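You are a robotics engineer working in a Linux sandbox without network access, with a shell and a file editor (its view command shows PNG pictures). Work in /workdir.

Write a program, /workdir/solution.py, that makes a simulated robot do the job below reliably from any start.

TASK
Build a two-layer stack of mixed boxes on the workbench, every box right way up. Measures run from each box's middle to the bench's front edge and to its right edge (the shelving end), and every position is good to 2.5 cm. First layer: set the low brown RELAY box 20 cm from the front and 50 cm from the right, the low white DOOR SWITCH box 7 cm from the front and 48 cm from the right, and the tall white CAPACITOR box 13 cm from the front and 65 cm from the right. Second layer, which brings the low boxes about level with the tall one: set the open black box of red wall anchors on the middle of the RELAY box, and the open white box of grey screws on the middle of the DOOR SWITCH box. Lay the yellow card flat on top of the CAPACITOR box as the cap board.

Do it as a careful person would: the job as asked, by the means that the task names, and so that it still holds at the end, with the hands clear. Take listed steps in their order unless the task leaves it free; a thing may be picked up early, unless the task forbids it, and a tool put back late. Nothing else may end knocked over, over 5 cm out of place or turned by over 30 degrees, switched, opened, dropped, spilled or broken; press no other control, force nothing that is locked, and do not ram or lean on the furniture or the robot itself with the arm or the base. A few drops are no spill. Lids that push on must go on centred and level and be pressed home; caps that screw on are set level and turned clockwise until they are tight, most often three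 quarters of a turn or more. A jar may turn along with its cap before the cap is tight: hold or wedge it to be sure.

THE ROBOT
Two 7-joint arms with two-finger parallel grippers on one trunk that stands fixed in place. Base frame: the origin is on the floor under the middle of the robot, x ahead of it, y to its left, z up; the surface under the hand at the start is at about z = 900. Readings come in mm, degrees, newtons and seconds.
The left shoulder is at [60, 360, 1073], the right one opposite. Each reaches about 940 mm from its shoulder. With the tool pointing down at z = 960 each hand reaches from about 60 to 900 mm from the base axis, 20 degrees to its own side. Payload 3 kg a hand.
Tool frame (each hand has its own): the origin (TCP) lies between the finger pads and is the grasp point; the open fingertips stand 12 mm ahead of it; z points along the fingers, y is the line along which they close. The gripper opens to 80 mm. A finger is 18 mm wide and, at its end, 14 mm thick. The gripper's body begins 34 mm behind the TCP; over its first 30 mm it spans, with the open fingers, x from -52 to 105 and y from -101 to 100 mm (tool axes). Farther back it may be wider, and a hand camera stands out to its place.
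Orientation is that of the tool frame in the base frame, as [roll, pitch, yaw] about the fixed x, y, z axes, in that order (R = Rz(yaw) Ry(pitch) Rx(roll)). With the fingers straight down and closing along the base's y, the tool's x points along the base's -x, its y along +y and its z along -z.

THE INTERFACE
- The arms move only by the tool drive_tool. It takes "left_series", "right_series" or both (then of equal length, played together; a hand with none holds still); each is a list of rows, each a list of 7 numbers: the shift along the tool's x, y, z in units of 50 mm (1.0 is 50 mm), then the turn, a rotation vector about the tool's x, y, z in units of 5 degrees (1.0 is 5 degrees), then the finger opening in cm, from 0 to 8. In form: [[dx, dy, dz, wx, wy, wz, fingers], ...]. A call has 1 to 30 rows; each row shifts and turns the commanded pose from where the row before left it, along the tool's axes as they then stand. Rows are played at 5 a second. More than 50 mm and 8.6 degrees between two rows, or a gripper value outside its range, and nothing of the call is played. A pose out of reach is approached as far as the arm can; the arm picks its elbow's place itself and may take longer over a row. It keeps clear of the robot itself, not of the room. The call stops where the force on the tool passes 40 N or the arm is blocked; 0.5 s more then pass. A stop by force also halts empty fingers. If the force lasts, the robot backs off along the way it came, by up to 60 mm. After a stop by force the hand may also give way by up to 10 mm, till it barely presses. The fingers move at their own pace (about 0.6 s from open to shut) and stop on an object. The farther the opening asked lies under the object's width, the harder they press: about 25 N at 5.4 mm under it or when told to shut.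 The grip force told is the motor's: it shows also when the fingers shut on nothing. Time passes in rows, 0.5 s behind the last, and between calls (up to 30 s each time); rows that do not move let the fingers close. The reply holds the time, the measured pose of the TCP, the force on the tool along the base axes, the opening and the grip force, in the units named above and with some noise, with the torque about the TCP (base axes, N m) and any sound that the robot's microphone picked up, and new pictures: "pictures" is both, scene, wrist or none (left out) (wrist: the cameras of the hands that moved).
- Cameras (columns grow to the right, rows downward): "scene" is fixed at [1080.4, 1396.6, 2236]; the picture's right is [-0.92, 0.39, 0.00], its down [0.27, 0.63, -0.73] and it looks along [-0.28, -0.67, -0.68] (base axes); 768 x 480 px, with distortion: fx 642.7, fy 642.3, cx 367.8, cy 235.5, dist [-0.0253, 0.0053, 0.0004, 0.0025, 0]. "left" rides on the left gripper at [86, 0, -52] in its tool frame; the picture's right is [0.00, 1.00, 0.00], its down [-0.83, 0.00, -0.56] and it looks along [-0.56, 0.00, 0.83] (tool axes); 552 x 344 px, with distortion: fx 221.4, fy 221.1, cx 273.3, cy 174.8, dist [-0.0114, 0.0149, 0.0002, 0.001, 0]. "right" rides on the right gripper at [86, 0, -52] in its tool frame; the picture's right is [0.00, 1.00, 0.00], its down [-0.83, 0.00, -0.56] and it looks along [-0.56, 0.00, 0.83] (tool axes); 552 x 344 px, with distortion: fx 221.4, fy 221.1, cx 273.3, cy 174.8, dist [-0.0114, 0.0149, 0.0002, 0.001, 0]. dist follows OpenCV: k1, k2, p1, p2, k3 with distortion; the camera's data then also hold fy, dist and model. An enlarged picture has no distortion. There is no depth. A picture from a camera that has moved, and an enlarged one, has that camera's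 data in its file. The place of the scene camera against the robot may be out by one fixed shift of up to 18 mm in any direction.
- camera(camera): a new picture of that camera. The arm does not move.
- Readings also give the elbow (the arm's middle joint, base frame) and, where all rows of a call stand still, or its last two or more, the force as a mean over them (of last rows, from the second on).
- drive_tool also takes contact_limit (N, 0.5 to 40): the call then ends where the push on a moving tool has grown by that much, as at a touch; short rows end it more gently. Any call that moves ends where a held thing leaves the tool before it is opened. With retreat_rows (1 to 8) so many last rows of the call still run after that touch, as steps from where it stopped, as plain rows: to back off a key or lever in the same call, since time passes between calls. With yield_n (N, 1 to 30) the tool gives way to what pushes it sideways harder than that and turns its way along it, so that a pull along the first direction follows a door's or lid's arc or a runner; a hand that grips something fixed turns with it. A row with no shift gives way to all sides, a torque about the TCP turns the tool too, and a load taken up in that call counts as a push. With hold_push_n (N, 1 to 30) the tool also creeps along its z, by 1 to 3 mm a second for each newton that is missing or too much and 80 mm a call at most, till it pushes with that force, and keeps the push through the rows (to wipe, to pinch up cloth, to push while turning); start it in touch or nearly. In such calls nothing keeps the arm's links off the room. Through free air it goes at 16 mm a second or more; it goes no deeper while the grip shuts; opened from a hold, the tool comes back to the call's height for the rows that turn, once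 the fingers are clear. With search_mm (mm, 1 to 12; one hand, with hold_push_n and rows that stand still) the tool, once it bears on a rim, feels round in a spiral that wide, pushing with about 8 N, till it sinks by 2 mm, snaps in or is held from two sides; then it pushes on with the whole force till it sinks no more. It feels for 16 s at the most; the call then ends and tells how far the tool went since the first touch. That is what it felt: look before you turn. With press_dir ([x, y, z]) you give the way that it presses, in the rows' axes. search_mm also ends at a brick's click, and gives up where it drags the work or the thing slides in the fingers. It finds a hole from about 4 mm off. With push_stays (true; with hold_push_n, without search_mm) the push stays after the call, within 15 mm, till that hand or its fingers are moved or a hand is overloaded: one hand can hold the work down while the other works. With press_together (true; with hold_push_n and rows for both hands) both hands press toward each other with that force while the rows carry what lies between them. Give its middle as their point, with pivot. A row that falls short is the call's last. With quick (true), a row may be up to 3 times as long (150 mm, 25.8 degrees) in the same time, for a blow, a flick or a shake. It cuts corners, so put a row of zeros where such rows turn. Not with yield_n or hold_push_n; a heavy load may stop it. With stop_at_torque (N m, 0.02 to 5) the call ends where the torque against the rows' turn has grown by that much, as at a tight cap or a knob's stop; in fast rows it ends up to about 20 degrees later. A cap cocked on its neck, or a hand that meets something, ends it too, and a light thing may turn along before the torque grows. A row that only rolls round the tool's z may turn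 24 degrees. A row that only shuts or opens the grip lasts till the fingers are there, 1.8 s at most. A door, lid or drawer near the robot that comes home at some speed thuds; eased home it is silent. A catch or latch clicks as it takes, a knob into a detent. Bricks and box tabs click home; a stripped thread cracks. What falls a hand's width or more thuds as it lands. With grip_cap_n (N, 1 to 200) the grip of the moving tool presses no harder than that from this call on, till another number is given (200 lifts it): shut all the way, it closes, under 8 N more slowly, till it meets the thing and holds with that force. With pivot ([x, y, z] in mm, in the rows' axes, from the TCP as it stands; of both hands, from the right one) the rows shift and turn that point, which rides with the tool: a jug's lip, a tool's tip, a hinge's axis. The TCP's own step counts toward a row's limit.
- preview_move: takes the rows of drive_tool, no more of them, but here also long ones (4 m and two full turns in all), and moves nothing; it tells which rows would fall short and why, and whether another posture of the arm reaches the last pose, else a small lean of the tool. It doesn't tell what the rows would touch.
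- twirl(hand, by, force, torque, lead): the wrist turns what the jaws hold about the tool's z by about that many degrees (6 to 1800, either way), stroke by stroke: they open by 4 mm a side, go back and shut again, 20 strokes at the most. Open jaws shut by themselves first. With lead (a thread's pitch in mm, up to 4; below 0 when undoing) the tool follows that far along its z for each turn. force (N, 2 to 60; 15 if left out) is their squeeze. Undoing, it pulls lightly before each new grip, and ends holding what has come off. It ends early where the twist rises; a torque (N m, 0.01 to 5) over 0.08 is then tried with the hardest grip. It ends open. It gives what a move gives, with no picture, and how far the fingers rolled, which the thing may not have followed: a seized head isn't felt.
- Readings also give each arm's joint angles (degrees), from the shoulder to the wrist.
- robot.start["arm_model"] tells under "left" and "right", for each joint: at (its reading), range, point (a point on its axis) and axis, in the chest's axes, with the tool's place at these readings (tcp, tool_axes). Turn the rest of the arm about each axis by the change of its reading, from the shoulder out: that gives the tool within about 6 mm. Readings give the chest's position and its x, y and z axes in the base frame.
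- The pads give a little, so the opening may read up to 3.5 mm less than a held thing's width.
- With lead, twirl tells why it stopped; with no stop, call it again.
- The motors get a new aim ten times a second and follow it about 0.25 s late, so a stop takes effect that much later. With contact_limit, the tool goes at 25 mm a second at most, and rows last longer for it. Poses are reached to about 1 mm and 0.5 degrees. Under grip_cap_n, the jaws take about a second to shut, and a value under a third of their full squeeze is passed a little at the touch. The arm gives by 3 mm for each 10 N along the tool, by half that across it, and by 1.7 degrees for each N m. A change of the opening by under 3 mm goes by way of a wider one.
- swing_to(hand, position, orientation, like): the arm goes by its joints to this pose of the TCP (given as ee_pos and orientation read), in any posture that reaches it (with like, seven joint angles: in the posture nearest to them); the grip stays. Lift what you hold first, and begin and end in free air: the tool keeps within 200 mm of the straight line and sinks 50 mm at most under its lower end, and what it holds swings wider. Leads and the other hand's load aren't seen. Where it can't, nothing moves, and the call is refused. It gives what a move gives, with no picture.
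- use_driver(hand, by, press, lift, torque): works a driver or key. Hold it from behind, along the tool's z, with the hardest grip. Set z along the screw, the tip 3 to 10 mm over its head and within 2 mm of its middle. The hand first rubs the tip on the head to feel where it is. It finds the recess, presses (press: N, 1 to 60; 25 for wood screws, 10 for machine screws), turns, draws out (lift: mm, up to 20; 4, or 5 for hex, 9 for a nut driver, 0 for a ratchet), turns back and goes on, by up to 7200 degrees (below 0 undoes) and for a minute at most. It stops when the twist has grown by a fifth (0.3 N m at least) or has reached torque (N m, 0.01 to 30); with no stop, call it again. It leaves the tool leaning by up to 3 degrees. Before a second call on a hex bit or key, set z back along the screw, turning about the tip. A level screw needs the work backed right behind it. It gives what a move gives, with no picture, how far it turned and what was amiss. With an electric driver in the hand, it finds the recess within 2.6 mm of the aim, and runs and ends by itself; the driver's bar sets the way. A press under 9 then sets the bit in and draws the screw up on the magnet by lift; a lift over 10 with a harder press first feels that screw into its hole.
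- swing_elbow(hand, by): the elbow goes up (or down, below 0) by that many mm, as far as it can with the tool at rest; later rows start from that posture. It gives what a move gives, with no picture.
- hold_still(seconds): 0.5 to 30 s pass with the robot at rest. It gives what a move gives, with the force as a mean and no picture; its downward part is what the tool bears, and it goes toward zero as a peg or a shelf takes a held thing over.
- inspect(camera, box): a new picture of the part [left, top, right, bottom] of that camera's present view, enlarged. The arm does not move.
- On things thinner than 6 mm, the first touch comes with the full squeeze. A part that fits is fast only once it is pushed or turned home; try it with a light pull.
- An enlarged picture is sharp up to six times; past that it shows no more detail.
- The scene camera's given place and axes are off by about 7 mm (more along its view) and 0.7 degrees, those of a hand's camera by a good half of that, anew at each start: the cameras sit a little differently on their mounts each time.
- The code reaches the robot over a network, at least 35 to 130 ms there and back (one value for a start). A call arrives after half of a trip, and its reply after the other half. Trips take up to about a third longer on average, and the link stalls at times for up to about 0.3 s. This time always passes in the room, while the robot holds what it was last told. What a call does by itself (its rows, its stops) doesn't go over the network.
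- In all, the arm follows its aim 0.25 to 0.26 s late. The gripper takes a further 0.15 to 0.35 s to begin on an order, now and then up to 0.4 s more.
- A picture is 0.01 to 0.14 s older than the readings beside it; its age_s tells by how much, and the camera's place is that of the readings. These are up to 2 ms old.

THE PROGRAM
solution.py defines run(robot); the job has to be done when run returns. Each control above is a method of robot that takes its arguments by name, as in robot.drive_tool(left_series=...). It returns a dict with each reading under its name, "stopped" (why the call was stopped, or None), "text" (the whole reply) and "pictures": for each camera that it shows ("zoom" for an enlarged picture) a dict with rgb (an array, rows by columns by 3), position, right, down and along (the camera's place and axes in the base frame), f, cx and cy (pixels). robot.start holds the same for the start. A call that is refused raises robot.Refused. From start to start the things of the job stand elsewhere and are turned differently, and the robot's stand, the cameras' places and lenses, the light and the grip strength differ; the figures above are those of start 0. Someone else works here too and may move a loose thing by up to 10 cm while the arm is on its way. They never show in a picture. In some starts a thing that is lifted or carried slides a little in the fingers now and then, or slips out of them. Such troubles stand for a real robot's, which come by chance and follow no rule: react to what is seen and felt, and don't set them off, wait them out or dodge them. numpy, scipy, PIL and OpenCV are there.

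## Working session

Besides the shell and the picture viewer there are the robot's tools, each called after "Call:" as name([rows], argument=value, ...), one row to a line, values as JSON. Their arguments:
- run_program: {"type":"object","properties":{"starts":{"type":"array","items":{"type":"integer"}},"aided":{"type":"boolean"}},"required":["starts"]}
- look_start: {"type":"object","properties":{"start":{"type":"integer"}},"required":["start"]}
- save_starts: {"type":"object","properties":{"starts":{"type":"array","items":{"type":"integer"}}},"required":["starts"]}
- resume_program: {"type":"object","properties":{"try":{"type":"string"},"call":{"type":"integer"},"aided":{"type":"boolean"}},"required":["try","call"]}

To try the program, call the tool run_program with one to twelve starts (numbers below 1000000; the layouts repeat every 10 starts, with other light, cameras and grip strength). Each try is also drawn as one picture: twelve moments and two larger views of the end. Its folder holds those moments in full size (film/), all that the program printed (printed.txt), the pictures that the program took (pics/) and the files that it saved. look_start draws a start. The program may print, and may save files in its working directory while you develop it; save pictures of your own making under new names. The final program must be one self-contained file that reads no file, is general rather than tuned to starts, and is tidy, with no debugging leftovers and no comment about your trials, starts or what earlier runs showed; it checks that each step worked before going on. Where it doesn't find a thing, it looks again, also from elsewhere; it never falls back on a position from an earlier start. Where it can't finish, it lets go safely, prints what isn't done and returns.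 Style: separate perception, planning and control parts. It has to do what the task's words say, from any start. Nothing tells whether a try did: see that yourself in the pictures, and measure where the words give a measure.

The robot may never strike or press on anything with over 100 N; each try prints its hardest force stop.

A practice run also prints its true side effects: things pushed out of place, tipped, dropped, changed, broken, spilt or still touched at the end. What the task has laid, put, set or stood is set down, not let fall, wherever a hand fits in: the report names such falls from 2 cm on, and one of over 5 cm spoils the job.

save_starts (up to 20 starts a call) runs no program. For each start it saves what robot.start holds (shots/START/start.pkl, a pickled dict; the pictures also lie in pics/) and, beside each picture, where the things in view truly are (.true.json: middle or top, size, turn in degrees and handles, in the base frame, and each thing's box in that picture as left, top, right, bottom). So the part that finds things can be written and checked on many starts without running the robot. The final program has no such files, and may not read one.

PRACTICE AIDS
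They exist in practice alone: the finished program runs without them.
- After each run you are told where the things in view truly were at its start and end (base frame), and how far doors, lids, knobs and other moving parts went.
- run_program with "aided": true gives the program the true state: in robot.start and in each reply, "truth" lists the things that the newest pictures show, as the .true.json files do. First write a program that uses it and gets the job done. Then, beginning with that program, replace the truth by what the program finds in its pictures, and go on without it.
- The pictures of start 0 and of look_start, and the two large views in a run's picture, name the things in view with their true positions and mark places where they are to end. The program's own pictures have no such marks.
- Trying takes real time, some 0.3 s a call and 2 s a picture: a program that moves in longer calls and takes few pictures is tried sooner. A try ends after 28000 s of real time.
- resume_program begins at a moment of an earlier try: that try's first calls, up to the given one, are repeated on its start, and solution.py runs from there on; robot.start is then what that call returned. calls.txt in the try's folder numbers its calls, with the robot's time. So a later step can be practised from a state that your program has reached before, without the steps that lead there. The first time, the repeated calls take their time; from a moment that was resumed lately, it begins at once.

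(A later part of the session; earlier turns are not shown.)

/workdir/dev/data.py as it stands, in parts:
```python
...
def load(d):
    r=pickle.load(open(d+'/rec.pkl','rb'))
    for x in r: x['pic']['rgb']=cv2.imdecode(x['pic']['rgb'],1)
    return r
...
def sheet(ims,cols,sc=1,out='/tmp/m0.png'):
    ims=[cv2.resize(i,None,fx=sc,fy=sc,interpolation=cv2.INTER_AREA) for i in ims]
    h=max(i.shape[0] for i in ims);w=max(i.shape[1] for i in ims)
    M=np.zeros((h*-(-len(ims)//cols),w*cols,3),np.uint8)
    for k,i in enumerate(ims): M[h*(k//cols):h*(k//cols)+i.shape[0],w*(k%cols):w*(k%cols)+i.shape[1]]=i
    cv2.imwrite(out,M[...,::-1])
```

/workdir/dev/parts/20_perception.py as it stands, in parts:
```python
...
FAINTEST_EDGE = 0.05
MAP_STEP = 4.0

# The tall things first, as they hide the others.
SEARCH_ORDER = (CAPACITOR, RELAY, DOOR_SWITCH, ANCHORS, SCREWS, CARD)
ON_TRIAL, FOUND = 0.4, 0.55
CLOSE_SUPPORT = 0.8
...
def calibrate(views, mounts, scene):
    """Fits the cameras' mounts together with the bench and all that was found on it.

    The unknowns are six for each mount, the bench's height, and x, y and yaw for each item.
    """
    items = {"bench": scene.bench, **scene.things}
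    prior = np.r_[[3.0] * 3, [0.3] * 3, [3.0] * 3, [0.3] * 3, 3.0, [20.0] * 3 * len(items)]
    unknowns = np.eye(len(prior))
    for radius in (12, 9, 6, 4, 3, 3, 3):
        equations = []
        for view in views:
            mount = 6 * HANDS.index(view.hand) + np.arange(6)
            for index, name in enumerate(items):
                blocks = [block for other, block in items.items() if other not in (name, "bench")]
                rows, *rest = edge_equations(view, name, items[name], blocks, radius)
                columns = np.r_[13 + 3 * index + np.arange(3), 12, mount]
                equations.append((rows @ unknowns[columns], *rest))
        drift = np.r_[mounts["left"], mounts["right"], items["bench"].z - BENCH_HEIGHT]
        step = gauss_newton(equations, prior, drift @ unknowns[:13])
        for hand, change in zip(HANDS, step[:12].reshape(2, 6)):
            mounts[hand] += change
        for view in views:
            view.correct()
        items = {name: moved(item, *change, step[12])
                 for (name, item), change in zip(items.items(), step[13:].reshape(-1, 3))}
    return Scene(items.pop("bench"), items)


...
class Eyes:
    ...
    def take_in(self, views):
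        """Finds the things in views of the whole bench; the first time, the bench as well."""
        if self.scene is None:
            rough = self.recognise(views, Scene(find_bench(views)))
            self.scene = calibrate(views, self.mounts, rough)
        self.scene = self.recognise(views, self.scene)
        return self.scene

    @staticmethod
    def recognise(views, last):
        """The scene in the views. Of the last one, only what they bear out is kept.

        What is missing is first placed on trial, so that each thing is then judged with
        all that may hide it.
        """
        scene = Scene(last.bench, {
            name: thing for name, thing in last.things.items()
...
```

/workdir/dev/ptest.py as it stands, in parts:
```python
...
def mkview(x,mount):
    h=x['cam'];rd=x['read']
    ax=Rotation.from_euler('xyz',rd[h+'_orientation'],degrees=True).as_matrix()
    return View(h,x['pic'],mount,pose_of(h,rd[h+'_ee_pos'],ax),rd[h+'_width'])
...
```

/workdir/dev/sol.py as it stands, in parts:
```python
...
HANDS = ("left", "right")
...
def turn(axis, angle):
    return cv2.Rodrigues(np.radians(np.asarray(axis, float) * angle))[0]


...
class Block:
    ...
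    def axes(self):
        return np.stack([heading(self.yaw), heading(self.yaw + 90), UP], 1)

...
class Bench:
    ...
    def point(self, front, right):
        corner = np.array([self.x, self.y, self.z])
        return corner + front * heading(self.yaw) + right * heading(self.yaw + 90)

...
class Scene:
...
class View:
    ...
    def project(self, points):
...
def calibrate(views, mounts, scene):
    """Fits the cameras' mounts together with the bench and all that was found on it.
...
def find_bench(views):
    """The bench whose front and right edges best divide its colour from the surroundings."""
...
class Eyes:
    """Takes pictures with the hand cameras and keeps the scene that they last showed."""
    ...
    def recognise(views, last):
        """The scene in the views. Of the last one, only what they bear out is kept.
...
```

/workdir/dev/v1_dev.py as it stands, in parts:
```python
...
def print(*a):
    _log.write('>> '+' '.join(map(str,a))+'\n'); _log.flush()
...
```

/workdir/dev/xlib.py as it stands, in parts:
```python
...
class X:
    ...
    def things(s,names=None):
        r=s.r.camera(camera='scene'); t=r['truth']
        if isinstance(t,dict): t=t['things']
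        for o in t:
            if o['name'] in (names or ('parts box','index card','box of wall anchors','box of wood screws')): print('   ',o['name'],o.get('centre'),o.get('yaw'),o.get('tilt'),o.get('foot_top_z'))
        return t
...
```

```bash
cd /workdir/dev; cat parts/40_control.py parts/50_job.py
```

```text
# ======================================================================================
# Control
# ======================================================================================

PARKED = {"left": np.array([430.0, 400, 1230, 0, 0, 12]),
          "right": np.array([430.0, -330, 1230, 0, 0, 12])}

# Poses from which the two hand cameras, between them, see the whole bench.
HOME = {"left": np.array([500.0, 330, 1270, 0, 0, 2]),
        "right": np.array([500.0, -250, 1270, 0, 0, 2])}
HOME_JOINTS = {"left": [0, -20, 0, 110, 0, 92, 0], "right": [-10, -18, 22, 107, 6, 92, 8]}
LOOKOUTS = [dict(zip(HANDS, np.array(poses, float))) for poses in (
    ([700, 130, 1240, -170, 0, -22], [540, -330, 1240, 45, 0, 0]),
    ([670, 250, 1260, -90, 20, 0], [670, -200, 1260, 90, -20, 0]),
)]
MORE_LOOKOUTS = [dict(zip(HANDS, np.array(poses, float))) for poses in (
    ([620, 520, 1240, -120, 0, 0], [580, 0, 1250, 0, 0, 0]),
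    ([580, 160, 1250, 30, 0, 0], [700, -270, 1240, 140, 0, -12]),
)]

SQUEEZE = 21.0
SQUEEZE_GIVE = 0.42  # mm that an arm gives per N of squeeze


class Arms:
    """Drives the two tools from pose to pose and keeps the newest readings."""

    def __init__(self, robot):
        self.robot = robot
        self.reading = robot.start
        self.aim = {hand: self.pose(hand) for hand in HANDS}
        self.opening = {hand: FULL_OPENING for hand in HANDS}

    def pose(self, hand):
        axes = Rotation.from_euler("xyz", self.reading[hand + "_orientation"], degrees=True)
        return pose_of(hand, self.reading[hand + "_ee_pos"], axes.as_matrix())

    def force(self, hand):
        return np.array(self.reading[hand + "_force"])

    def width(self, hand):
        return self.reading[hand + "_width"]

    def rows(self, hand, poses):
        """The rows that lead from the first of the poses through the others."""
        rows = []
        for a, b in zip(poses, poses[1:]):
            back = axes_of(a).T
            twist = Rotation.from_matrix(back @ axes_of(b)).as_rotvec(degrees=True)
            rows.append([*(back @ (b - a)[:3] / 50), *(twist / 5), self.opening[hand] / 10])
        return np.array(rows).tolist()

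    def can_follow(self, ways):
        """Asks the robot whether its hands could follow these lists of poses together."""
        series = {}
        for hand, way in ways.items():
            poses = [self.aim[hand]]
            for index, pose in enumerate(way):
                poses += list(np.linspace(poses[-1], pose, 5 if index == 0 else 3)[1:])
            series[hand + "_series"] = self.rows(hand, poses)
        try:
            reply = self.robot.preview_move(**series)
        except self.robot.Refused:
            return False
        return "fall short" not in reply["text"]

    def drive(self, targets, speed=200.0, touch=None):
        """Moves hands together in straight lines. Returns why they stopped early, or None."""
        changes = [pose - self.aim[hand] for hand, pose in targets.items()]
        count = 1 + int(max(max(5 * np.linalg.norm(change[:3]) / speed,
                                (abs(change[3]) + np.linalg.norm(change[4:])) / min(8, speed / 20))
                            for change in changes))
        ways = {hand: np.linspace(self.aim[hand], pose, count + 1) for hand, pose in targets.items()}
        guard = {} if touch is None else {"contact_limit": touch}
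        for first in range(0, count, 30):
            parts = {hand: way[first:first + 31] for hand, way in ways.items()}
            self.reading = self.robot.drive_tool(
                **{hand + "_series": self.rows(hand, part) for hand, part in parts.items()}, **guard)
            stopped = self.reading["stopped"]
            for hand, part in parts.items():
                self.aim[hand] = self.pose(hand) if stopped else part[-1]
            if stopped:
                return stopped
        return None

    def move(self, targets, speed=200.0, touch=None):
        """A move that is meant to touch nothing and to arrive."""
        stopped = self.drive(targets, speed, touch)
        if stopped:
            raise Trouble(stopped)
        for hand, pose in targets.items():
            if np.linalg.norm((self.pose(hand) - pose)[:3]) > 8:
                self.aim[hand] = self.pose(hand)
                raise Trouble(f"the {hand} hand fell short of its aim")

    def settle(self, hand, pose):
        """Moves to a pose nearby and works off what is left of the error."""
        self.move({hand: pose}, 100)
        for _ in range(3):
            error = pose - self.pose(hand)
            if np.linalg.norm(error[:2]) < 0.5 and abs(error[3]) < 0.4:
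                break
            self.move({hand: self.aim[hand] + error * [0.8, 0.8, 0, 0.8, 0, 0]})
        return self.aim[hand] - pose

    def grip(self, hand, opening):
        self.opening[hand] = opening
        self.reading = self.robot.drive_tool(
            **{hand + "_series": self.rows(hand, [self.aim[hand]] * 4)})

    def pause(self, seconds=0.5):
        self.reading = self.robot.hold_still(seconds=seconds)

    def unwind(self):
        """Returns both arms to their home posture, so that the elbows never drift outward."""
        for hand, pose in HOME.items():
            angles = Rotation.from_matrix(axes_of(pose)).as_euler("xyz", degrees=True)
            self.reading = self.robot.swing_to(hand=hand, position=pose[:3].tolist(),
                                               orientation=angles.tolist(), like=HOME_JOINTS[hand])
            self.aim[hand] = self.pose(hand) if self.reading["stopped"] else pose

    def rise(self, z):
        """Takes the hands that are lower up to z."""
        low = {hand: at_height(aim, z) for hand, aim in self.aim.items() if aim[2] < z - 5}
        if not low:
            return
        first = {hand: at_height(pose, min(z, self.aim[hand][2] + 70)) for hand, pose in low.items()}
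        if not all(in_reach(hand, pose) for hand, pose in low.items()):
            self.drive(first, 150)
        self.drive({hand: overhead(hand, pose, z) for hand, pose in low.items()}, 150)


class Handler:
    """Carries out planned moves, and checks by touch and sight that they work."""

    def __init__(self, arms, eyes):
        self.arms = arms
        self.eyes = eyes
        self.fallen = set()

    def survey(self):
        """Looks the bench over; if a thing is missing, again, and from more places."""
        self.arms.opening = dict.fromkeys(HANDS, FULL_OPENING)
        for lookouts in (LOOKOUTS, MORE_LOOKOUTS + LOOKOUTS):
            views = []
            for lookout in (*lookouts, HOME):
                self.arms.drive(lookout)
                views += [self.eyes.view(hand) for hand in HANDS]
            self.arms.unwind()
            scene = self.eyes.take_in(views)
            if len(scene.things) == len(SIZES):
                break
        return scene

    def carry_out(self, plan):
        {Slide: self.slide, Transfer: self.transfer, Drag: self.drag}[type(plan)](plan)

    def approach(self, ways_in):
        """Brings hands to their hovers, with an idle hand out of the way."""
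        self.arms.move({**PARKED, **{hand: way[0] for hand, way in ways_in.items()}})
        self.arms.move({hand: way[1] for hand, way in ways_in.items()}, 150)

    def confirm(self, name, hands, expected, held=()):
        """Looks from close by whether a thing is still where the plan has it."""
        seen = self.eyes.close_look(name, hands, expected, held)
        if seen is None or seen.apart(expected) > 10 or abs(wrap(seen.yaw - expected.yaw, 180)) > 6:
            raise Trouble(f"the {name} is no longer where it was")
        return seen

    def confirm_support(self, plan):
        """Looks, past the held thing, whether the box that it goes on is still there."""
        scene, support = self.eyes.scene, SECOND_LAYER[plan.name]
        if plan.end.z > scene.bench.z + 5:
            held = replace(plan.end, z=plan.end.z + SET_DOWN_HEIGHT)
            self.confirm(support, [plan.hand], scene.things[support], [held])

    def slide(self, plan):
        arms = self.arms
        contacts = {contact.hand: contact for contact in plan.contacts}
        twist = plan.end.yaw - plan.start.yaw

        def starts(gap):
            return {h: shifted(c.start, gap * heading(c.outward)) for h, c in contacts.items()}

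        arms.opening.update({hand: plan.opening for hand in contacts})
        self.approach({hand: contact.way_in for hand, contact in contacts.items()})
        self.confirm(plan.name, contacts, plan.start)
        arms.move(starts(STAND_OFF), touch=5)
        self.confirm(plan.name, contacts, plan.start)
        try:
            slack = self.clamp(plan, starts) if len(contacts) == 2 else 0.0
            for part in np.linspace(0, 1, 2 + int(abs(twist) / 8))[1:]:
                stage = plan.start.towards(plan.end, part)
                stopped = arms.drive({hand: carried(pose, plan.start, stage)
                                      for hand, pose in starts(slack).items()}, touch=15)
                if stopped:
                    raise Trouble(f"the {plan.name} met something on its way")
            if len(contacts) == 2:
                self.make_up_lag(plan)
        finally:
            back = {hand: heading(c.outward + twist) for hand, c in contacts.items()}
            arms.drive({hand: shifted(arms.aim[hand], back[hand] * (
                8 + SQUEEZE_GIVE * max(0, arms.force(hand) @ back[hand]))) for hand in contacts}, 40)

    def clamp(self, plan, starts):
        """Closes both hands on a box. Returns how far each now aims outside its side."""
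        arms = self.arms
        outward = {contact.hand: heading(contact.outward) for contact in plan.contacts}
        slack = -4.0
        for _ in range(5):
            arms.drive(starts(slack), 25)
            arms.pause()
            squeeze = np.mean([arms.force(hand) @ outward[hand] for hand in HANDS])
            if abs(squeeze - SQUEEZE) < 3:
                return slack
            slack -= np.clip(SQUEEZE_GIVE * (SQUEEZE - squeeze), -4, 4)
            if not -18 < slack < 3:
                break
        raise Trouble(f"the {plan.name} is not squarely between the hands")

    def make_up_lag(self, plan):
        """A heavy box trails behind the hands; this takes it the rest of the way."""
        for _ in range(2):
            seen = self.eyes.close_look(plan.name, HANDS, plan.end)
            if seen is None or not 2.5 < seen.apart(plan.end) < 15:
                return
            lag = plan.end.foot - seen.foot
            self.arms.drive({hand: shifted(self.arms.aim[hand], lag) for hand in HANDS}, touch=15)

    def drag(self, plan):
        arms, hand = self.arms, plan.hand
        arms.opening[hand] = DRAG_OPENING
        self.approach({hand: plan.way_in})
        self.confirm(plan.name, [hand], plan.start)
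        if arms.drive({hand: shifted(plan.pick, -6 * UP)}, 15, touch=3):
            arms.drive({hand: at_height(plan.carry[0], arms.aim[hand][2] - 1)}, touch=12)

    def transfer(self, plan):
        arms, hand, name = self.arms, plan.hand, plan.name
        arms.opening[hand] = FULL_OPENING
        self.approach({hand: plan.way_in})
        seen = self.confirm(name, [hand], plan.start)
        pick = self.take(plan, seen)
        trail = [pick]
        try:
            for pose in (at_height(pick, plan.carry[0][2]), *plan.carry[1:]):
                if np.linalg.norm(pose - trail[-1]) > 1:
                    arms.move({hand: pose}, 220 if trail[1:] else 120)
                    trail.append(pose)
                self.check_hold(name, hand)
            self.confirm_support(plan)
            self.set_down(hand, trail[-1][2] - SET_DOWN_HEIGHT)
            self.check_hold(name, hand)
            self.fallen.discard(name)
        except Trouble:
            if self.holds(name, hand):
                self.put_back(hand, trail)
            else:
                self.fallen.add(name)
            raise
        finally:
            arms.grip(hand, FULL_OPENING)
            arms.drive({hand: shifted(arms.aim[hand], 45 * UP)}, 80)

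    def take(self, plan, seen):
        """Lowers the open fingers round a thing and closes them on it. Returns the grip's pose."""
        arms, hand, name = self.arms, plan.hand, plan.name
        flat = name == CARD
        above = (12 if flat else 36) * UP
        pick = carried(plan.pick, plan.start, seen)
        bias = arms.settle(hand, shifted(pick, above))
        seen = self.confirm(name, [hand], seen)
        if flat:
            # The card is only a little narrower than the open fingers.
            pick = carried(plan.pick, plan.start, seen)
            bias = arms.settle(hand, shifted(pick, above))
            arms.drive({hand: shifted(pick + bias, -3 * UP)}, 15, touch=3)
            self.confirm(name, [hand], seen)
        else:
            arms.move({hand: pick + bias}, touch=4)
        arms.grip(hand, SIZES[name][1] - (8 if flat else 16))
        if not self.holds(name, hand):
            arms.grip(hand, FULL_OPENING)
            raise Trouble(f"the fingers missed the {name}")
        return pick

    def holds(self, name, hand):
        return self.arms.width(hand) > self.arms.opening[hand] + 2.5

    def check_hold(self, name, hand):
        if not self.holds(name, hand):
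            raise Trouble(f"the {name} slipped out of the fingers")

    def set_down(self, hand, z):
        """Lowers a held thing until it stands; one that hangs askew is pressed level."""
        arms = self.arms
        for touch in (4, 9):
            if not arms.drive({hand: at_height(arms.aim[hand], z - 10)}, 20, touch):
                raise Trouble("nothing was there to set it down on")
            if arms.pose(hand)[2] < z + 2.5:
                break

    def put_back(self, hand, trail):
        """Returns a held thing, by the way it came, to where it was taken from."""
        arms = self.arms
        for pose in reversed(trail[1:]):
            if arms.drive({hand: pose}, 120):
                break
        arms.drive({hand: at_height(arms.aim[hand], trail[0][2] - 10)}, 20, touch=4)


# ======================================================================================
# The order of work
# ======================================================================================

AIM_WITHIN = 11.0
TRIES_PER_THING = 9


def error_of(name, scene):
    """How far a thing is from where the task wants it; infinite if it isn't on its support."""
    if not is_seen(name, scene):
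        return math.inf
    thing, goal = scene.things[name], goal_of(name, scene)
    if name in FIRST_LAYER:
        goal = goal.at(scene.bench.point(*FIRST_LAYER[name][:2]))
    return thing.apart(goal) if abs(thing.z - goal.z) < 5 else math.inf


def is_seen(name, scene):
    return name in scene.things and SECOND_LAYER.get(name, name) in scene.things


def needs_work(name, scene):
    askew = name in FIRST_LAYER and abs(goal_of(name, scene).yaw - scene.things[name].yaw) > 6
    return askew or error_of(name, scene) > AIM_WITHIN


class Builder:
    """Decides, from what the bench looks like now, what is to be done next."""

    def __init__(self, robot):
        self.arms = Arms(robot)
        self.eyes = Eyes(robot, self.arms)
        self.handler = Handler(self.arms, self.eyes)
        self.tries = dict.fromkeys(SIZES, 0)
        self.setbacks = []

    def build(self):
        """Works until all is in place or nothing more can be done."""
        while name := self.next_thing(self.handler.survey()):
            self.tries[name] += 1
            try:
                self.handler.carry_out(self.choose_plan(name))
            except Trouble as trouble:
                print(f"{name}: {trouble}")
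                self.setbacks.append(self.eyes.scene.things[name])
            self.arms.rise(self.eyes.scene.bench.z + TRAVEL_HEIGHT)

    def next_thing(self, scene):
        """The first thing that is out of place, or that fell rather than being set down."""
        for name in SIZES:
            if is_seen(name, scene) and self.tries[name] < TRIES_PER_THING and \
                    (needs_work(name, scene) or name in self.handler.fallen):
                return name
        return None

    def choose_plan(self, name):
        """The best plan that the arms can follow; after a setback in the same spot, the next."""
        thing = self.eyes.scene.things[name]
        spent = sum(thing.apart(place) < 5 for place in self.setbacks)
        feasible = (plan for plan in Planner(self.eyes.scene).plans(name)
                    if self.arms.can_follow(plan.ways()))
        plans = list(itertools.islice(feasible, spent + 1))
        if not plans:
            raise Trouble("no safe way to move it was found")
        return plans[spent % len(plans)]

    def report(self):
        scene = self.eyes.scene
        for name in SIZES:
            if scene is None or not is_seen(name, scene):
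                print(f"Not done: the {name}, or the box that it goes on, was not found.")
            elif error_of(name, scene) > TOLERANCE:
                print(f"Not done: the {name} is not in its place.")
            else:
                print(f"Done: the {name} is {error_of(name, scene):.0f} mm from its place.")


def run(robot):
    builder = Builder(robot)
    try:
        builder.build()
    except (Trouble, robot.Refused) as trouble:
        print(f"Stopped early: {trouble}")
    builder.report()
```

```bash
cd /workdir/dev; for f in mkcal.py t9.py t8.py t5.py ptest.py cache.py data.py shim.py rep.sh x1.py x2.py; do echo "=== $f"; cat $f; done; ls ../runs
```

```text
=== mkcal.py
exec(open('/workdir/dev/cache.py').read())
import pickle
out=[]
for d in sorted(glob.glob('/workdir/runs/006_start2*'))+['/workdir/runs/011_start10','/workdir/runs/011_start17','/workdir/runs/013_start36']:
    r=load(d);G=groups(r);sc=G[0]['sc'];X=G[0]['x'][-6:] if '011' in d else G[0]['x'][:6]
    mounts={h:np.zeros(6) for h in HANDS};V=[mkview(x,mounts[x['cam']]) for x in X]
    s2=calibrate(V,mounts,sc);s2=calibrate(V,mounts,s2)
    print(d[-11:],len(X),mounts['left'],mounts['right'])
    for x,v in zip(X,V):
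        x['pic']=dict(x['pic'],position=v.position,right=v.axes[:,0],down=v.axes[:,1],along=v.axes[:,2])
    out.append((d[-11:],X,(sc.bench.x,sc.bench.y),{n:(t.x,t.y,t.z,t.yaw) for n,t in sc.things.items()}))
pickle.dump(out,open('/tmp/cal.pkl','wb'))
=== t9.py
exec(open('/workdir/dev/cache.py').read())
import pickle
cv2.setNumThreads(1)
D=pickle.load(open('/tmp/cal.pkl','rb'));rng=np.random.default_rng(int(sys.argv[1]));bad=0;N=int(sys.argv[2]);t0=time.time();EB=[]
for it in range(N):
    name,X,b,th=D[rng.integers(len(D))];err={h:rng.normal(0,[4.5]*3+[.45]*3) for h in HANDS}
    ey=Eyes(None,None);V=[]
    for x in X:
        p=x['pic'];A=np.array([p[k] for k in('right','down','along')]).T;e=err[x['cam']];B=A@turn(e[3:],-1)
        V.append(mkview(dict(x,pic=dict(p,position=p['position']-A@e[:3],right=B[:,0],down=B[:,1],along=B[:,2])),ey.mounts[x['cam']]))
    s=ey.take_in(V)
    e=[math.hypot(s.things[n].x-t[0],s.things[n].y-t[1]) if n in s.things else 99 for n,t in th.items()]
    g=s.bench.point(130,550)[:2]-b-np.array([130,550]);EB.append(np.abs(g).max())
    rt=np.mean([rating(V,n,t,s.blocks(n)) for n,t in s.things.items()])
    if max(e)>5 or np.abs(g).max()>5 or rt<.78:
        bad+=1;print(it,name,np.round(e),g,round(rt,2),'err',err['left'],err['right'],flush=True)
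print('bad',bad,'of',N,'bench err',np.percentile(EB,[50,90,100]),'s each',round((time.time()-t0)/N,1))
=== t8.py
exec(open('/workdir/dev/cache.py').read())
r=load('/workdir/runs/013_start36');G=groups(r);sc=G[-1]['sc']
X=r[:6]
def draw(V,sc):
    ims=[]
    for v in V:
        im=cv2.resize(v.picture['rgb'],None,fx=1.2,fy=1.2)
        for n,t in {**sc.things,'bench':sc.bench}.items():
            p,_=outline(n,t);p=p[v.sees(p,sc.blocks(n)+[t]*(n in FIRST_LAYER))]
            for q in v.project(p): cv2.circle(im,tuple((q*1.2+.1).round().astype(int)),1,(0,255,0),-1)
        ims.append(im)
    return ims
mounts={h:np.zeros(6) for h in HANDS}
V=[mkview(x,mounts[x['cam']]) for x in X]
sheet(draw(V,sc),2,1,'/workdir/pics/v3.png')
b=find_bench(V);print(b)
rough=Eyes.recognise(V,Scene(b));print({n:(round(t.x),round(t.y),round(rating(V,n,t,rough.blocks(n)),2)) for n,t in rough.things.items()})
print('truth',{n:np.array([colour_support(V,n,t,sc.blocks(n)),edge_support(V,n,t,sc.blocks(n))]) for n,t in sc.things.items()})
s2=calibrate(V,mounts,rough);print(s2.bench,mounts)
for h in HANDS: mounts[h]*=0
for v in V: v.correct()
s2=calibrate(V,mounts,sc);print('from truth',s2.bench,mounts)
print({n:np.array([colour_support(V,n,t,s2.blocks(n)),edge_support(V,n,t,s2.blocks(n))]) for n,t in s2.things.items()})
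=== t5.py
exec(open('/workdir/dev/cache.py').read())
import collections
R=collections.defaultdict(list);E=collections.defaultdict(list);C=collections.defaultdict(list)
for name,G in runs(sys.argv[1]):
    ey=Eyes(None,None);t0=time.process_time();j=0;ns=0
    for k,g in enumerate(G):
        sc=g['sc'];V=[mkview(x,ey.mounts[x['cam']]) for x in g['x']]
        if g['hi']:
            j=0
            if len(V)<4: continue
            s=ey.take_in(V);ns+=1
            if k==0: print(name,'bench',np.array([s.bench.x-sc.bench.x,s.bench.y-sc.bench.y,s.bench.z-900,s.bench.yaw]),end=' ')
            for n in SIZES:
                tr=sc.things[n]
                if n not in s.things: print('MISS',k,n);continue
                c=s.things[n];R[n].append(rating(V,n,c,s.blocks(n)))
                if c.apart(tr)>7 or abs(c.z-tr.z)>5 or abs(wrap(c.yaw-tr.yaw,180))>5: print('WRONG',k,n,c,tr)
                else: E[n].append([c.x-tr.x,c.y-tr.y,wrap(c.yaw-tr.yaw,180)])
        else:
            j+=1
            if len(V)>1: continue
            tcp=np.array(g['x'][0]['read'][g['x'][0]['cam']+'_ee_pos'])
            n=min(SECOND_LAYER,key=lambda m:np.linalg.norm((sc.things[m].foot-tcp)[:2]))
            if j==4:
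                b=SECOND_LAYER[n];oth=ey.scene.blocks(b)+[sc.things[n]];e=ey.scene.things[b]
                c=refine(V,b,e,oth);C[b].append([edge_support(V,b,c,oth,3),c.x-e.x,c.y-e.y,c.yaw-e.yaw])
            if j==2 and n==CARD:
                e=ey.scene.things[n];oth=ey.scene.blocks(n);tr=sc.things[n]
                c0=refine(V,n,e,oth);V[0].centre_on_fingers();c=refine(V,n,e,oth)
                C['card'].append([edge_support(V,n,c,oth,3),tr.to_local(c0.foot)[1],tr.to_local(c.foot)[1],wrap(c.yaw-tr.yaw,180)])
    print('cpu/survey',round((time.process_time()-t0)/ns,1),flush=True)
for n in SIZES: print(n,len(E[n]),np.mean(E[n],0),np.std(E[n],0),np.abs(E[n]).max(0),'rating',np.percentile(R[n],[0,10,50]))

=== ptest.py
import glob,sys,time
exec(''.join(open(f).read() for f in sorted(glob.glob('/workdir/dev/parts/[0-4]*.py'))))
from data import load,sheet
_t=open('/workdir/dev/truth_eyes.py').read();exec(_t[_t.index('def from_truth'):_t.index('class Eyes')])
np.set_printoptions(precision=2,suppress=True,linewidth=170)
def mkview(x,mount):
    h=x['cam'];rd=x['read']
    ax=Rotation.from_euler('xyz',rd[h+'_orientation'],degrees=True).as_matrix()
    return View(h,x['pic'],mount,pose_of(h,rd[h+'_ee_pos'],ax),rd[h+'_width'])
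def groups(r):
    "surveys and close looks, each with true scene"
    out=[];sc=Scene(None,{})
    for x in r:
        if x['cam'] not in HANDS: continue
        hi=x['read'][x['cam']+'_ee_pos'][2]>1225
        t=from_truth(x['truth'] or [])
        new=not out or out[-1]['hi']!=hi or (x['n']-out[-1]['x'][-1]['n']>(2 if hi else 1))
        sc=Scene(t.bench or sc.bench,{**sc.things,**t.things})
        if new: out.append(dict(hi=hi,x=[]))
        out[-1]['x'].append(x);out[-1]['sc']=sc
    for g in out: g['sc'].bench=sc.bench
    return out
=== cache.py
exec(open('/workdir/dev/ptest.py').read())
def runs(pat='00[56]_start*'):
    for d in sorted(glob.glob('/workdir/runs/'+pat)):
        yield d.split('/')[-1],groups(load(d))
=== data.py
import pickle,cv2,numpy as np
def load(d):
    r=pickle.load(open(d+'/rec.pkl','rb'))
    for x in r: x['pic']['rgb']=cv2.imdecode(x['pic']['rgb'],1)
    return r
def surveys(r):
    out=[];i=0
    hi=lambda x: x['cam'] in('left','right') and x['read'][x['cam']+'_ee_pos'][2]>1190
    while i+3<len(r):
        if all(hi(x) for x in r[i:i+4]): out.append(r[i:i+4]); i+=4
        else: i+=1
    return out
def sheet(ims,cols,sc=1,out='/tmp/m0.png'):
    ims=[cv2.resize(i,None,fx=sc,fy=sc,interpolation=cv2.INTER_AREA) for i in ims]
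    h=max(i.shape[0] for i in ims);w=max(i.shape[1] for i in ims)
    M=np.zeros((h*-(-len(ims)//cols),w*cols,3),np.uint8)
    for k,i in enumerate(ims): M[h*(k//cols):h*(k//cols)+i.shape[0],w*(k%cols):w*(k%cols)+i.shape[1]]=i
    cv2.imwrite(out,M[...,::-1])
=== shim.py

import pickle as _pk, time as _time, traceback as _tb
_log=open('log.txt','w')
def print(*a):
    _log.write('>> '+' '.join(map(str,a))+'\n'); _log.flush()
class _Spy:
    def __init__(s,robot):
        s._r=robot;s.start=robot.start;s.Refused=robot.Refused;s.n=0;s.last=robot.start;s.rec=[];s.seen={};s.elbow=0
    def __getattr__(s,name):
        def call(**kw):
            r=getattr(s._r,name)(**kw);s.n+=1
            if 'left_ee_pos' in r: s.last=r
            line=f"{s.n} {name} t={s.last['clock']} "
            if name=='drive_tool':
                for h in HANDS:
                    if h+'_series' in kw: line+=f"{h[0]}[{len(kw[h+'_series'])}] {r[h+'_ee_pos']} {r[h+'_orientation']} F{r[h+'_force']} w{r[h+'_width']} "
                line+=f"lim={kw.get('contact_limit','')} "+(r['stopped'] or '')[:110]
            if name=='hold_still': line+=f"{r['left_force']} {r['right_force']}"
            if name=='preview_move': line+=r['text'][:200]
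            line+=''.join(' SOUND '+l for l in r['text'].split('\n') if 'sound' in l.lower() or 'heard' in l.lower())
            line+=''.join(' LEANT '+l[:200] for l in r['text'].split('\n') if 'leant' in l.lower() or 'hardest' in l.lower())
            if 'right_elbow' in r:
                s.elbow=min(s.elbow,r['right_elbow'][1])
                if r['right_elbow'][1]<-395: line+=f" ELBOW {r['right_elbow']}"
            _log.write(line.replace(', ',',')+'\n')
            for o in r.get('truth') or []:
                if o['name'] in('parts box','box of wall anchors','box of wood screws','index card','steel parts dish') and o['centre'][1]>-600:
                    k=o['name']+str(o['size'][0]);v=(o['centre'],o['yaw'],o['tilt'])
                    if k not in s.seen or np.abs(np.subtract(s.seen[k][0],v[0])).max()>2 or abs(s.seen[k][1]-v[1])>2 or abs(s.seen[k][2]-v[2])>2:
                        _log.write(f"   TRUE {k} {v}\n");s.seen[k]=v
            _log.flush()
            for c,p in (r.get('pictures') or {}).items():
                s.rec.append(dict(n=s.n,cam=c,pic={k:(v if k!='rgb' else cv2.imencode('.png',v)[1]) for k,v in p.items()},truth=r.get('truth'),
                    read={k:v for k,v in s.last.items() if k.endswith(('ee_pos','orientation','width','angles'))}))
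            return r
        return call
_take=Eyes.take_in
def _take_in(s,views):
    sc=_take(s,views)
    print('SCENE',len(views),f'{sc.bench.x:.0f},{sc.bench.y:.0f}',*[f"{n[-6:]}:({t.x:.0f},{t.y:.0f},{t.z:.0f},{t.yaw:.0f}|{rating(views,n,t,sc.blocks(n)):.2f})" for n in SIZES if n in sc.things for t in [sc.things[n]]])
    return sc
Eyes.take_in=_take_in
_close=Eyes.close_look
def _close_look(s,name,hands,e,*a,**k):
    t=_close(s,name,hands,e,*a,**k)
    print('CLOSE',name,t and np.round([t.x-e.x,t.y-e.y,t.yaw-e.yaw],1))
    return t
Eyes.close_look=_close_look
_carry=Handler.carry_out
def _carry_out(s,p):
    print('PLAN',type(p).__name__,p.name,p.end.foot.round(),{h:w[2].round() for h,w in p.ways().items()})
    _carry(s,p)
Handler.carry_out=_carry_out
_run=run
def run(robot):
    spy=_Spy(robot);t0=_time.time();c0=_time.process_time()
    try:
        if '_before' in globals(): _before(spy)
        _run(spy)
    except Exception:
        print(_tb.format_exc()); raise
    finally:
        print('elbow',spy.elbow,'clock',spy.last['clock'],'real',round(_time.time()-t0),'cpu',round(_time.process_time()-c0)); _pk.dump(spy.rec,open('rec.pkl','wb'))
=== rep.sh
#!/bin/bash
for d in /workdir/runs/$1; do echo "== $(basename $d) plans $(grep -c '>> PLAN' $d/log.txt) $(grep '>> elbow' $d/log.txt) | $(grep '>> Done' $d/log.txt | sed 's/.* is \([0-9]*\) mm.*/\1/' | tr '\n' ' ')"; grep ">>\|ELBOW\|LEANT\|SOUND" $d/log.txt | grep -v ">> SCENE [46] \|>> CLOSE.*\[\|>> PLAN\|>> Done\|>> elbow" | cut -c1-${2:-170}; done
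=== x1.py

def _run(robot):
    b=Builder(robot);h=b.handler
    def go(name,gen,label):
        p=next((p for p in gen if b.arms.can_follow(p.ways())),None)
        print('EXP',label,p and (type(p).__name__,p.end.foot.round(),getattr(p,'opening',0),[c.start.round() for c in getattr(p,'contacts',[])]))
        if p:
            try: h.carry_out(p)
            except Trouble as t: print('TROUBLE',t)
        b.arms.rise(1100)
    global LOOKOUTS,PUSHING
    keep=LOOKOUTS;LOOKOUTS=MORE_LOOKOUTS+LOOKOUTS
    sc=h.survey();LOOKOUTS=[keep[1]]
    pl=Planner(sc);T=sc.things
    off=lambda n,d,a:T[n].at(T[n].foot+d*heading(T[n].yaw+a))
    go(CARD,pl.drags(CARD,T[CARD],T[CARD].at(T[CARD].foot+[30,60,0]),3.),'drag')
    go(SCREWS,pl.pushes(SCREWS,T[SCREWS],T[SCREWS].at(T[SCREWS].foot+50*heading(wrap(T[SCREWS].yaw,180)+90)),3.),'push screws sideways')
    go(CAPACITOR,pl.pushes(CAPACITOR,T[CAPACITOR],T[CAPACITOR].at(T[CAPACITOR].foot+[0,-70,0]),3.),'push cap')
    sc=h.survey();pl=Planner(sc);T=sc.things
    go(RELAY,pl.pushes(RELAY,T[RELAY],T[RELAY].at(T[RELAY].foot+[-70,0,0]),3.),'push relay')
    go(DOOR_SWITCH,pl.pushes(DOOR_SWITCH,T[DOOR_SWITCH],T[DOOR_SWITCH].at(T[DOOR_SWITCH].foot+[0,120,0]),3.),'push door')
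    PUSHING=[]
    go(ANCHORS,pl.pushes(ANCHORS,T[ANCHORS],T[ANCHORS].at(T[ANCHORS].foot+50*heading(wrap(T[ANCHORS].yaw,180)+90)),3.),'poke anchors')
    sc=h.survey()
=== x2.py

def _run(robot):
    b=Builder(robot)
    b.handler.survey()
002_start0
003_start0
004_start0
005_start0
005_start1
005_start2
005_start3
005_start4
005_start5
005_start6
005_start7
005_start8
005_start9
006_start20
006_start21
006_start22
006_start23
006_start24
006_start25
006_start26
006_start27
006_start28
006_start29
007_start20
008_start20
009_start30
009_start31
009_start32
009_start33
010_start34
011_start10
011_start17
012_start35
012_start36
012_start37
012_start38
012_start39
012_start40
012_start41
012_start42
012_start43
012_start44
013_start36
```

```bash
cd /workdir/dev; ls -la /tmp/cal.pkl; export OMP_NUM_THREADS=1; cat > t10.py <<'EOF'
exec(open('/workdir/dev/cache.py').read())
import pickle
D=pickle.load(open('/tmp/cal.pkl','rb'))
ims=[]
for name,X,b,th in [D[0],D[5],D[-1]]:
    for x in X[-2:]:
        v=mkview(x,np.zeros(6));im=cv2.resize(v.picture['rgb'],None,fx=2,fy=2,interpolation=cv2.INTER_CUBIC)
        for s in v.seams:
            for q in v.project(s): cv2.circle(im,tuple((q*2+.5).round().astype(int)),1,(0,255,0),-1)
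        ims.append(im[300:688,200:904])
sheet(ims,2,1,'/workdir/pics/v3.png')
EOF
python3 t10.py
```

```text
-rw-r--r-- 1 agent agent 44657069 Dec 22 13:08 /tmp/cal.pkl
```

View /workdir/pics/v3.png

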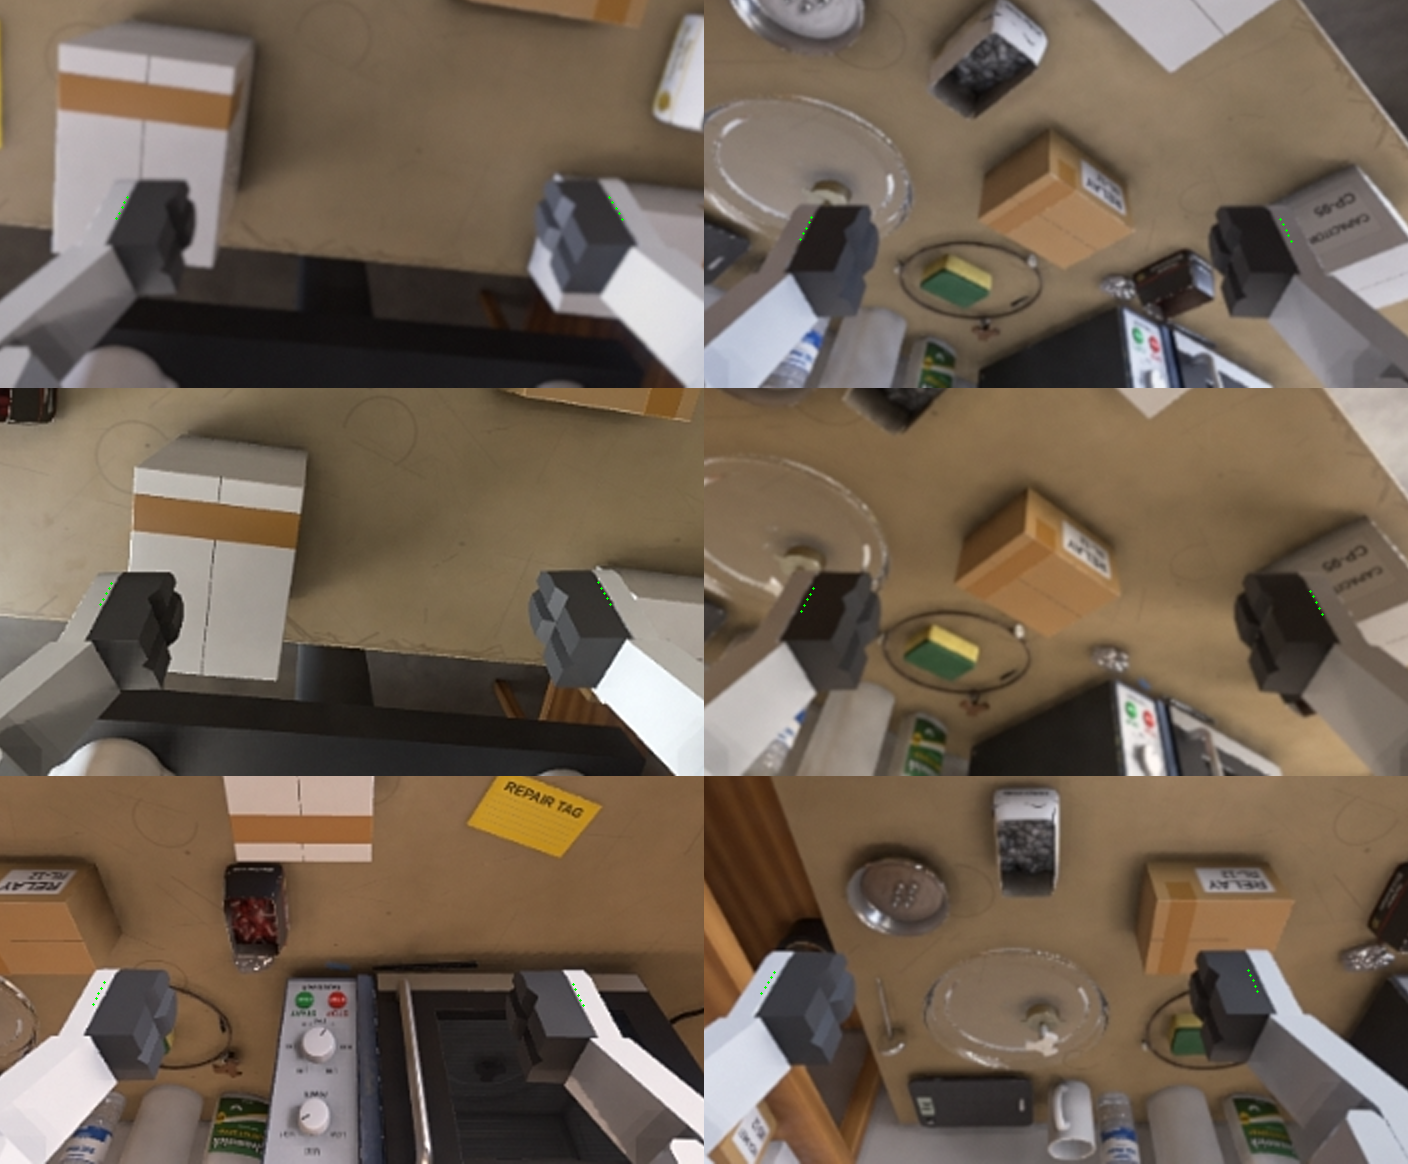

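```bash
cd /workdir/dev; export OMP_NUM_THREADS=1; cp -r parts parts_v1; cat > t11.py <<'EOF'
exec(open('/workdir/dev/cache.py').read())
import pickle
cv2.setNumThreads(1)
D=pickle.load(open('/tmp/cal.pkl','rb'))
def case(rng,s=4.5):
    name,X,b,th=D[rng.integers(len(D))];err={h:rng.normal(0,[s]*3+[s/10]*3) for h in HANDS}
    mounts={h:np.zeros(6) for h in HANDS};V=[]
    for x in X:
        p=x['pic'];A=np.array([p[k] for k in('right','down','along')]).T;e=err[x['cam']];B=A@turn(e[3:],-1)
        V.append(mkview(dict(x,pic=dict(p,position=p['position']-A@e[:3],right=B[:,0],down=B[:,1],along=B[:,2])),mounts[x['cam']]))
    return name,V,mounts,err,b,th
def errs(s,b,th):
    e=[math.hypot(s.things[n].x-t[0],s.things[n].y-t[1]) if n in s.things else 99 for n,t in th.items()]
    return np.round(e),s.bench.point(130,550)[:2]-b-np.array([130,550])
if __name__=='__main__':
  rng=np.random.default_rng(int(sys.argv[1]))
  for it in range(int(sys.argv[2])):
    name,V,mounts,err,b,th=case(rng)
    bench=find_bench(V);rough=Eyes.recognise(V,Scene(bench));e0,g0=errs(rough,b,th)
    s=calibrate(V,mounts,rough);e1,g1=errs(s,b,th)
    print(it,name,len(V),'rough',e0,g0,'| cal',g1,'res',np.round(mounts['left']-err['left'],1)[:3],np.round(mounts['right']-err['right'],1)[:3],flush=True)
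EOF
(python3 t11.py 1 14 > /tmp/a.txt &  python3 t11.py 2 14 > /tmp/b.txt; wait); cat /tmp/a.txt /tmp/b.txt
```

```text
0 006_start26 6 rough [5. 3. 4. 5. 3. 8.] [ 2.14 -3.2 ] | cal [0.04 0.9 ] res [ 0.1 -1.   1.3] [ 0.2 -0.7  0.7]
1 006_start26 6 rough [3. 7. 1. 2. 3. 2.] [9.91 4.76] | cal [0.62 1.28] res [ 0.2  0.1 -0.3] [ 1.2 -0.8 -0.5]
2 006_start21 6 rough [ 8. 10.  8.  6.  8. 99.] [-6.26  6.27] | cal [-2.06  0.32] res [ 0.6  0.3 -0.6] [-0.1 -0.8 -0.4]
3 006_start29 6 rough [1. 3. 1. 8. 4. 4.] [ 2.07 -5.2 ] | cal [2.8  0.08] res [-0.2 -0.   1.1] [-0.  -0.4  0.8]
4 006_start29 6 rough [ 4.  6. 99.  6.  7. 99.] [ 8.28 -1.1 ] | cal [2.69 0.35] res [ 1.8 -2.3  1.7] [-1.5 -0.4  1.9]
5 011_start10 6 rough [6. 7. 2. 4. 5. 5.] [ 2.27 -3.33] | cal [ 2.37 -0.54] res [ 0.4 -0.7  1. ] [-0.3 -0.2  0.6]
6 006_start26 6 rough [99. 99. 99.  2. 10.  5.] [2.97 8.52] | cal [0.14 4.56] res [-0.5  2.4  0.1] [ 2.2  2.6 -3.4]
7 006_start28 6 rough [11.  2.  3.  2. 99.  5.] [4.97 3.54] | cal [1.9  9.06] res [ 0.4 -0.   0.7] [-2.3  6.6  1.2]
8 006_start22 6 rough [13. 99.  7.  8. 11.  4.] [-4.29 10.63] | cal [-1.53  3.  ] res [-0.7 -1.1  1.7] [ 4.7 -2.3  0.1]
9 006_start25 6 rough [99. 99. 99.  6. 99. 99.] [ 1.04 -0.89] | cal [ 3.28 -4.61] res [-0.4  1.6  3.3] [-2.  -2.6  5.5]
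10 006_start21 6 rough [ 6.  6.  5.  7.  5. 99.] [3.64 4.4 ] | cal [-0.55  0.21] res [ 0.5  0.4 -0.5] [-0.5  0.1 -0.3]
11 006_start21 6 rough [ 2.  3.  7.  7.  3. 99.] [ 7.32 -1.08] | cal [-1.71  0.02] res [ 0.  -0.2  0.1] [-0.5 -0.3  0. ]
12 006_start26 6 rough [99. 99.  2. 99. 12.  7.] [7.75 6.4 ] | cal [ 0.01 -1.7 ] res [1.7 0.8 1.9] [-0.5  2.2 -4.9]
13 006_start25 6 rough [2. 2. 3. 3. 0. 3.] [2.4 1.5] | cal [2.33 1.39] res [ 0.  -1.2  0.6] [ 0.1 -0.4  0.5]
0 011_start10 6 rough [ 3.  4.  3. 99.  5. 99.] [7.8  2.73] | cal [2.35 0.96] res [-1.3 -1.4  4.9] [-2.5 -1.8  2.9]
1 006_start23 6 rough [2. 3. 3. 7. 2. 5.] [-1.05  3.01] | cal [-0.34  1.08] res [ 0.2 -0.6  1. ] [ 0.6 -0.5  0.8]
2 011_start17 6 rough [ 3.  7. 99. 17.  4. 99.] [ 3.47 -4.32] | cal [0.83 0.65] res [-5.7  2.4  5.1] [ 0.3 -0.6 -0.5]
3 013_start36 6 rough [ 9. 99. 99.  9. 11. 14.] [ 3.04 13.18] | cal [0.73 3.3 ] res [ 6.9 -0.4 -5. ] [-1.3 -0.8 -1.5]
4 006_start26 6 rough [ 3. 99.  1.  3.  4.  7.] [3.64 3.84] | cal [0.2  1.31] res [ 0.6 -0.7  0.3] [-1.3 -0.2  0.9]
5 006_start29 6 rough [12. 10. 99. 99. 10.  7.] [10.61 -0.65] | cal [ 7.63 -2.01] res [ 0.1 -0.7  9.1] [-1.2 -4.2  4.2]
6 006_start27 6 rough [ 2.  1.  8.  8.  1. 99.] [0.86 2.25] | cal [-1.91  0.18] res [ 0.7 -0.2 -0.4] [-1.   0.   0.4]
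7 013_start36 6 rough [6. 4. 5. 6. 4. 1.] [-3.75  6.85] | cal [-1.14  1.51] res [-0.1  0.5 -1.1] [ 0.2  0.7 -0.8]
8 006_start23 6 rough [ 8. 99. 99.  9.  6. 99.] [-3.91 10.55] | cal [-0.86  1.8 ] res [ 3.9  0.7 -1. ] [-1.7 -1.5  2.2]
9 006_start27 6 rough [2. 2. 5. 4. 4. 1.] [ 1.57 -3.02] | cal [-1.65 -0.29] res [ 0.8  0.3 -0.5] [0.3 0.3 0.2]
10 006_start29 6 rough [ 3. 99. 99.  3. 99.  4.] [ 10.99 -21.3 ] | cal [  4.67 -22.46] res [0.3 0.3 2.4] [-8.6  3.8 -7.9]
11 006_start27 6 rough [7. 6. 7. 8. 9. 3.] [ 1.53 10.53] | cal [-1.72  0.02] res [-0.2  0.7 -0.5] [ 0.4 -1.6  0.1]
12 006_start25 6 rough [4. 7. 4. 4. 3. 8.] [0.7 3.9] | cal [1.49 1.5 ] res [-0.2  0.4  0.3] [-0.4 -0.   0.6]
13 006_start29 6 rough [ 8.  7. 99.  6. 10.  4.] [ 5.34 -0.33] | cal [2.62 0.76] res [ 1.3 -0.3  0.6] [-1.6 -0.3  1.1]
```

```bash
cd /workdir/dev; export OMP_NUM_THREADS=1; python3 - <<'EOF'
import re
p='parts/20_perception.py';s=open(p).read()
s=s.replace('''    prior = np.r_[[3.0] * 3, [0.3] * 3, [3.0] * 3, [0.3] * 3, 3.0, [20.0] * 3 * len(items)]
    unknowns = np.eye(len(prior))
    for radius in (12, 9, 6, 4, 3, 3, 3):''','''    prior = np.r_[MOUNT_PLAY, MOUNT_PLAY, 3.0, [20.0] * 3 * len(items)]
    unknowns = np.eye(len(prior))
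    for radius in (20, 16, 12, 12, 9, 9, 6, 6, 4, 4, 3, 3):''')
s=s.replace('''MAP_STEP = 4.0
''','''MAP_STEP = 4.0

# How far a camera typically sits off its stated place and axes.
MOUNT_PLAY = [4.0] * 3 + [0.3] * 3
''')
s=s.replace('''        if self.scene is None:
            rough = self.recognise(views, Scene(find_bench(views)))
            self.scene = calibrate(views, self.mounts, rough)
        self.scene = self.recognise(views, self.scene)
        return self.scene
''','''        if self.scene is None:
            self.get_bearings(views)
        self.scene = self.recognise(views, self.scene)
        return self.scene

    def get_bearings(self, views):
        """Finds the bench and fits the mounts, in turn, until the mounts no longer change."""
        for _ in range(5):
            before = np.array([*self.mounts.values()])
            rough = self.recognise(views, Scene(find_bench(views)))
            self.scene = calibrate(views, self.mounts, rough)
            if np.abs([*self.mounts.values()] - before).max() < 0.7:
                break
''')
open(p,'w').write(s)
EOF
(python3 t9.py 1 14 > /tmp/a.txt &  python3 t9.py 2 14 > /tmp/b.txt; wait); cat /tmp/a.txt /tmp/b.txt
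```

```text
bad 0 of 14 bench err [1.56 2.82 3.62] s each 29.4
bad 0 of 14 bench err [1.6  2.79 2.84] s each 32.5
```

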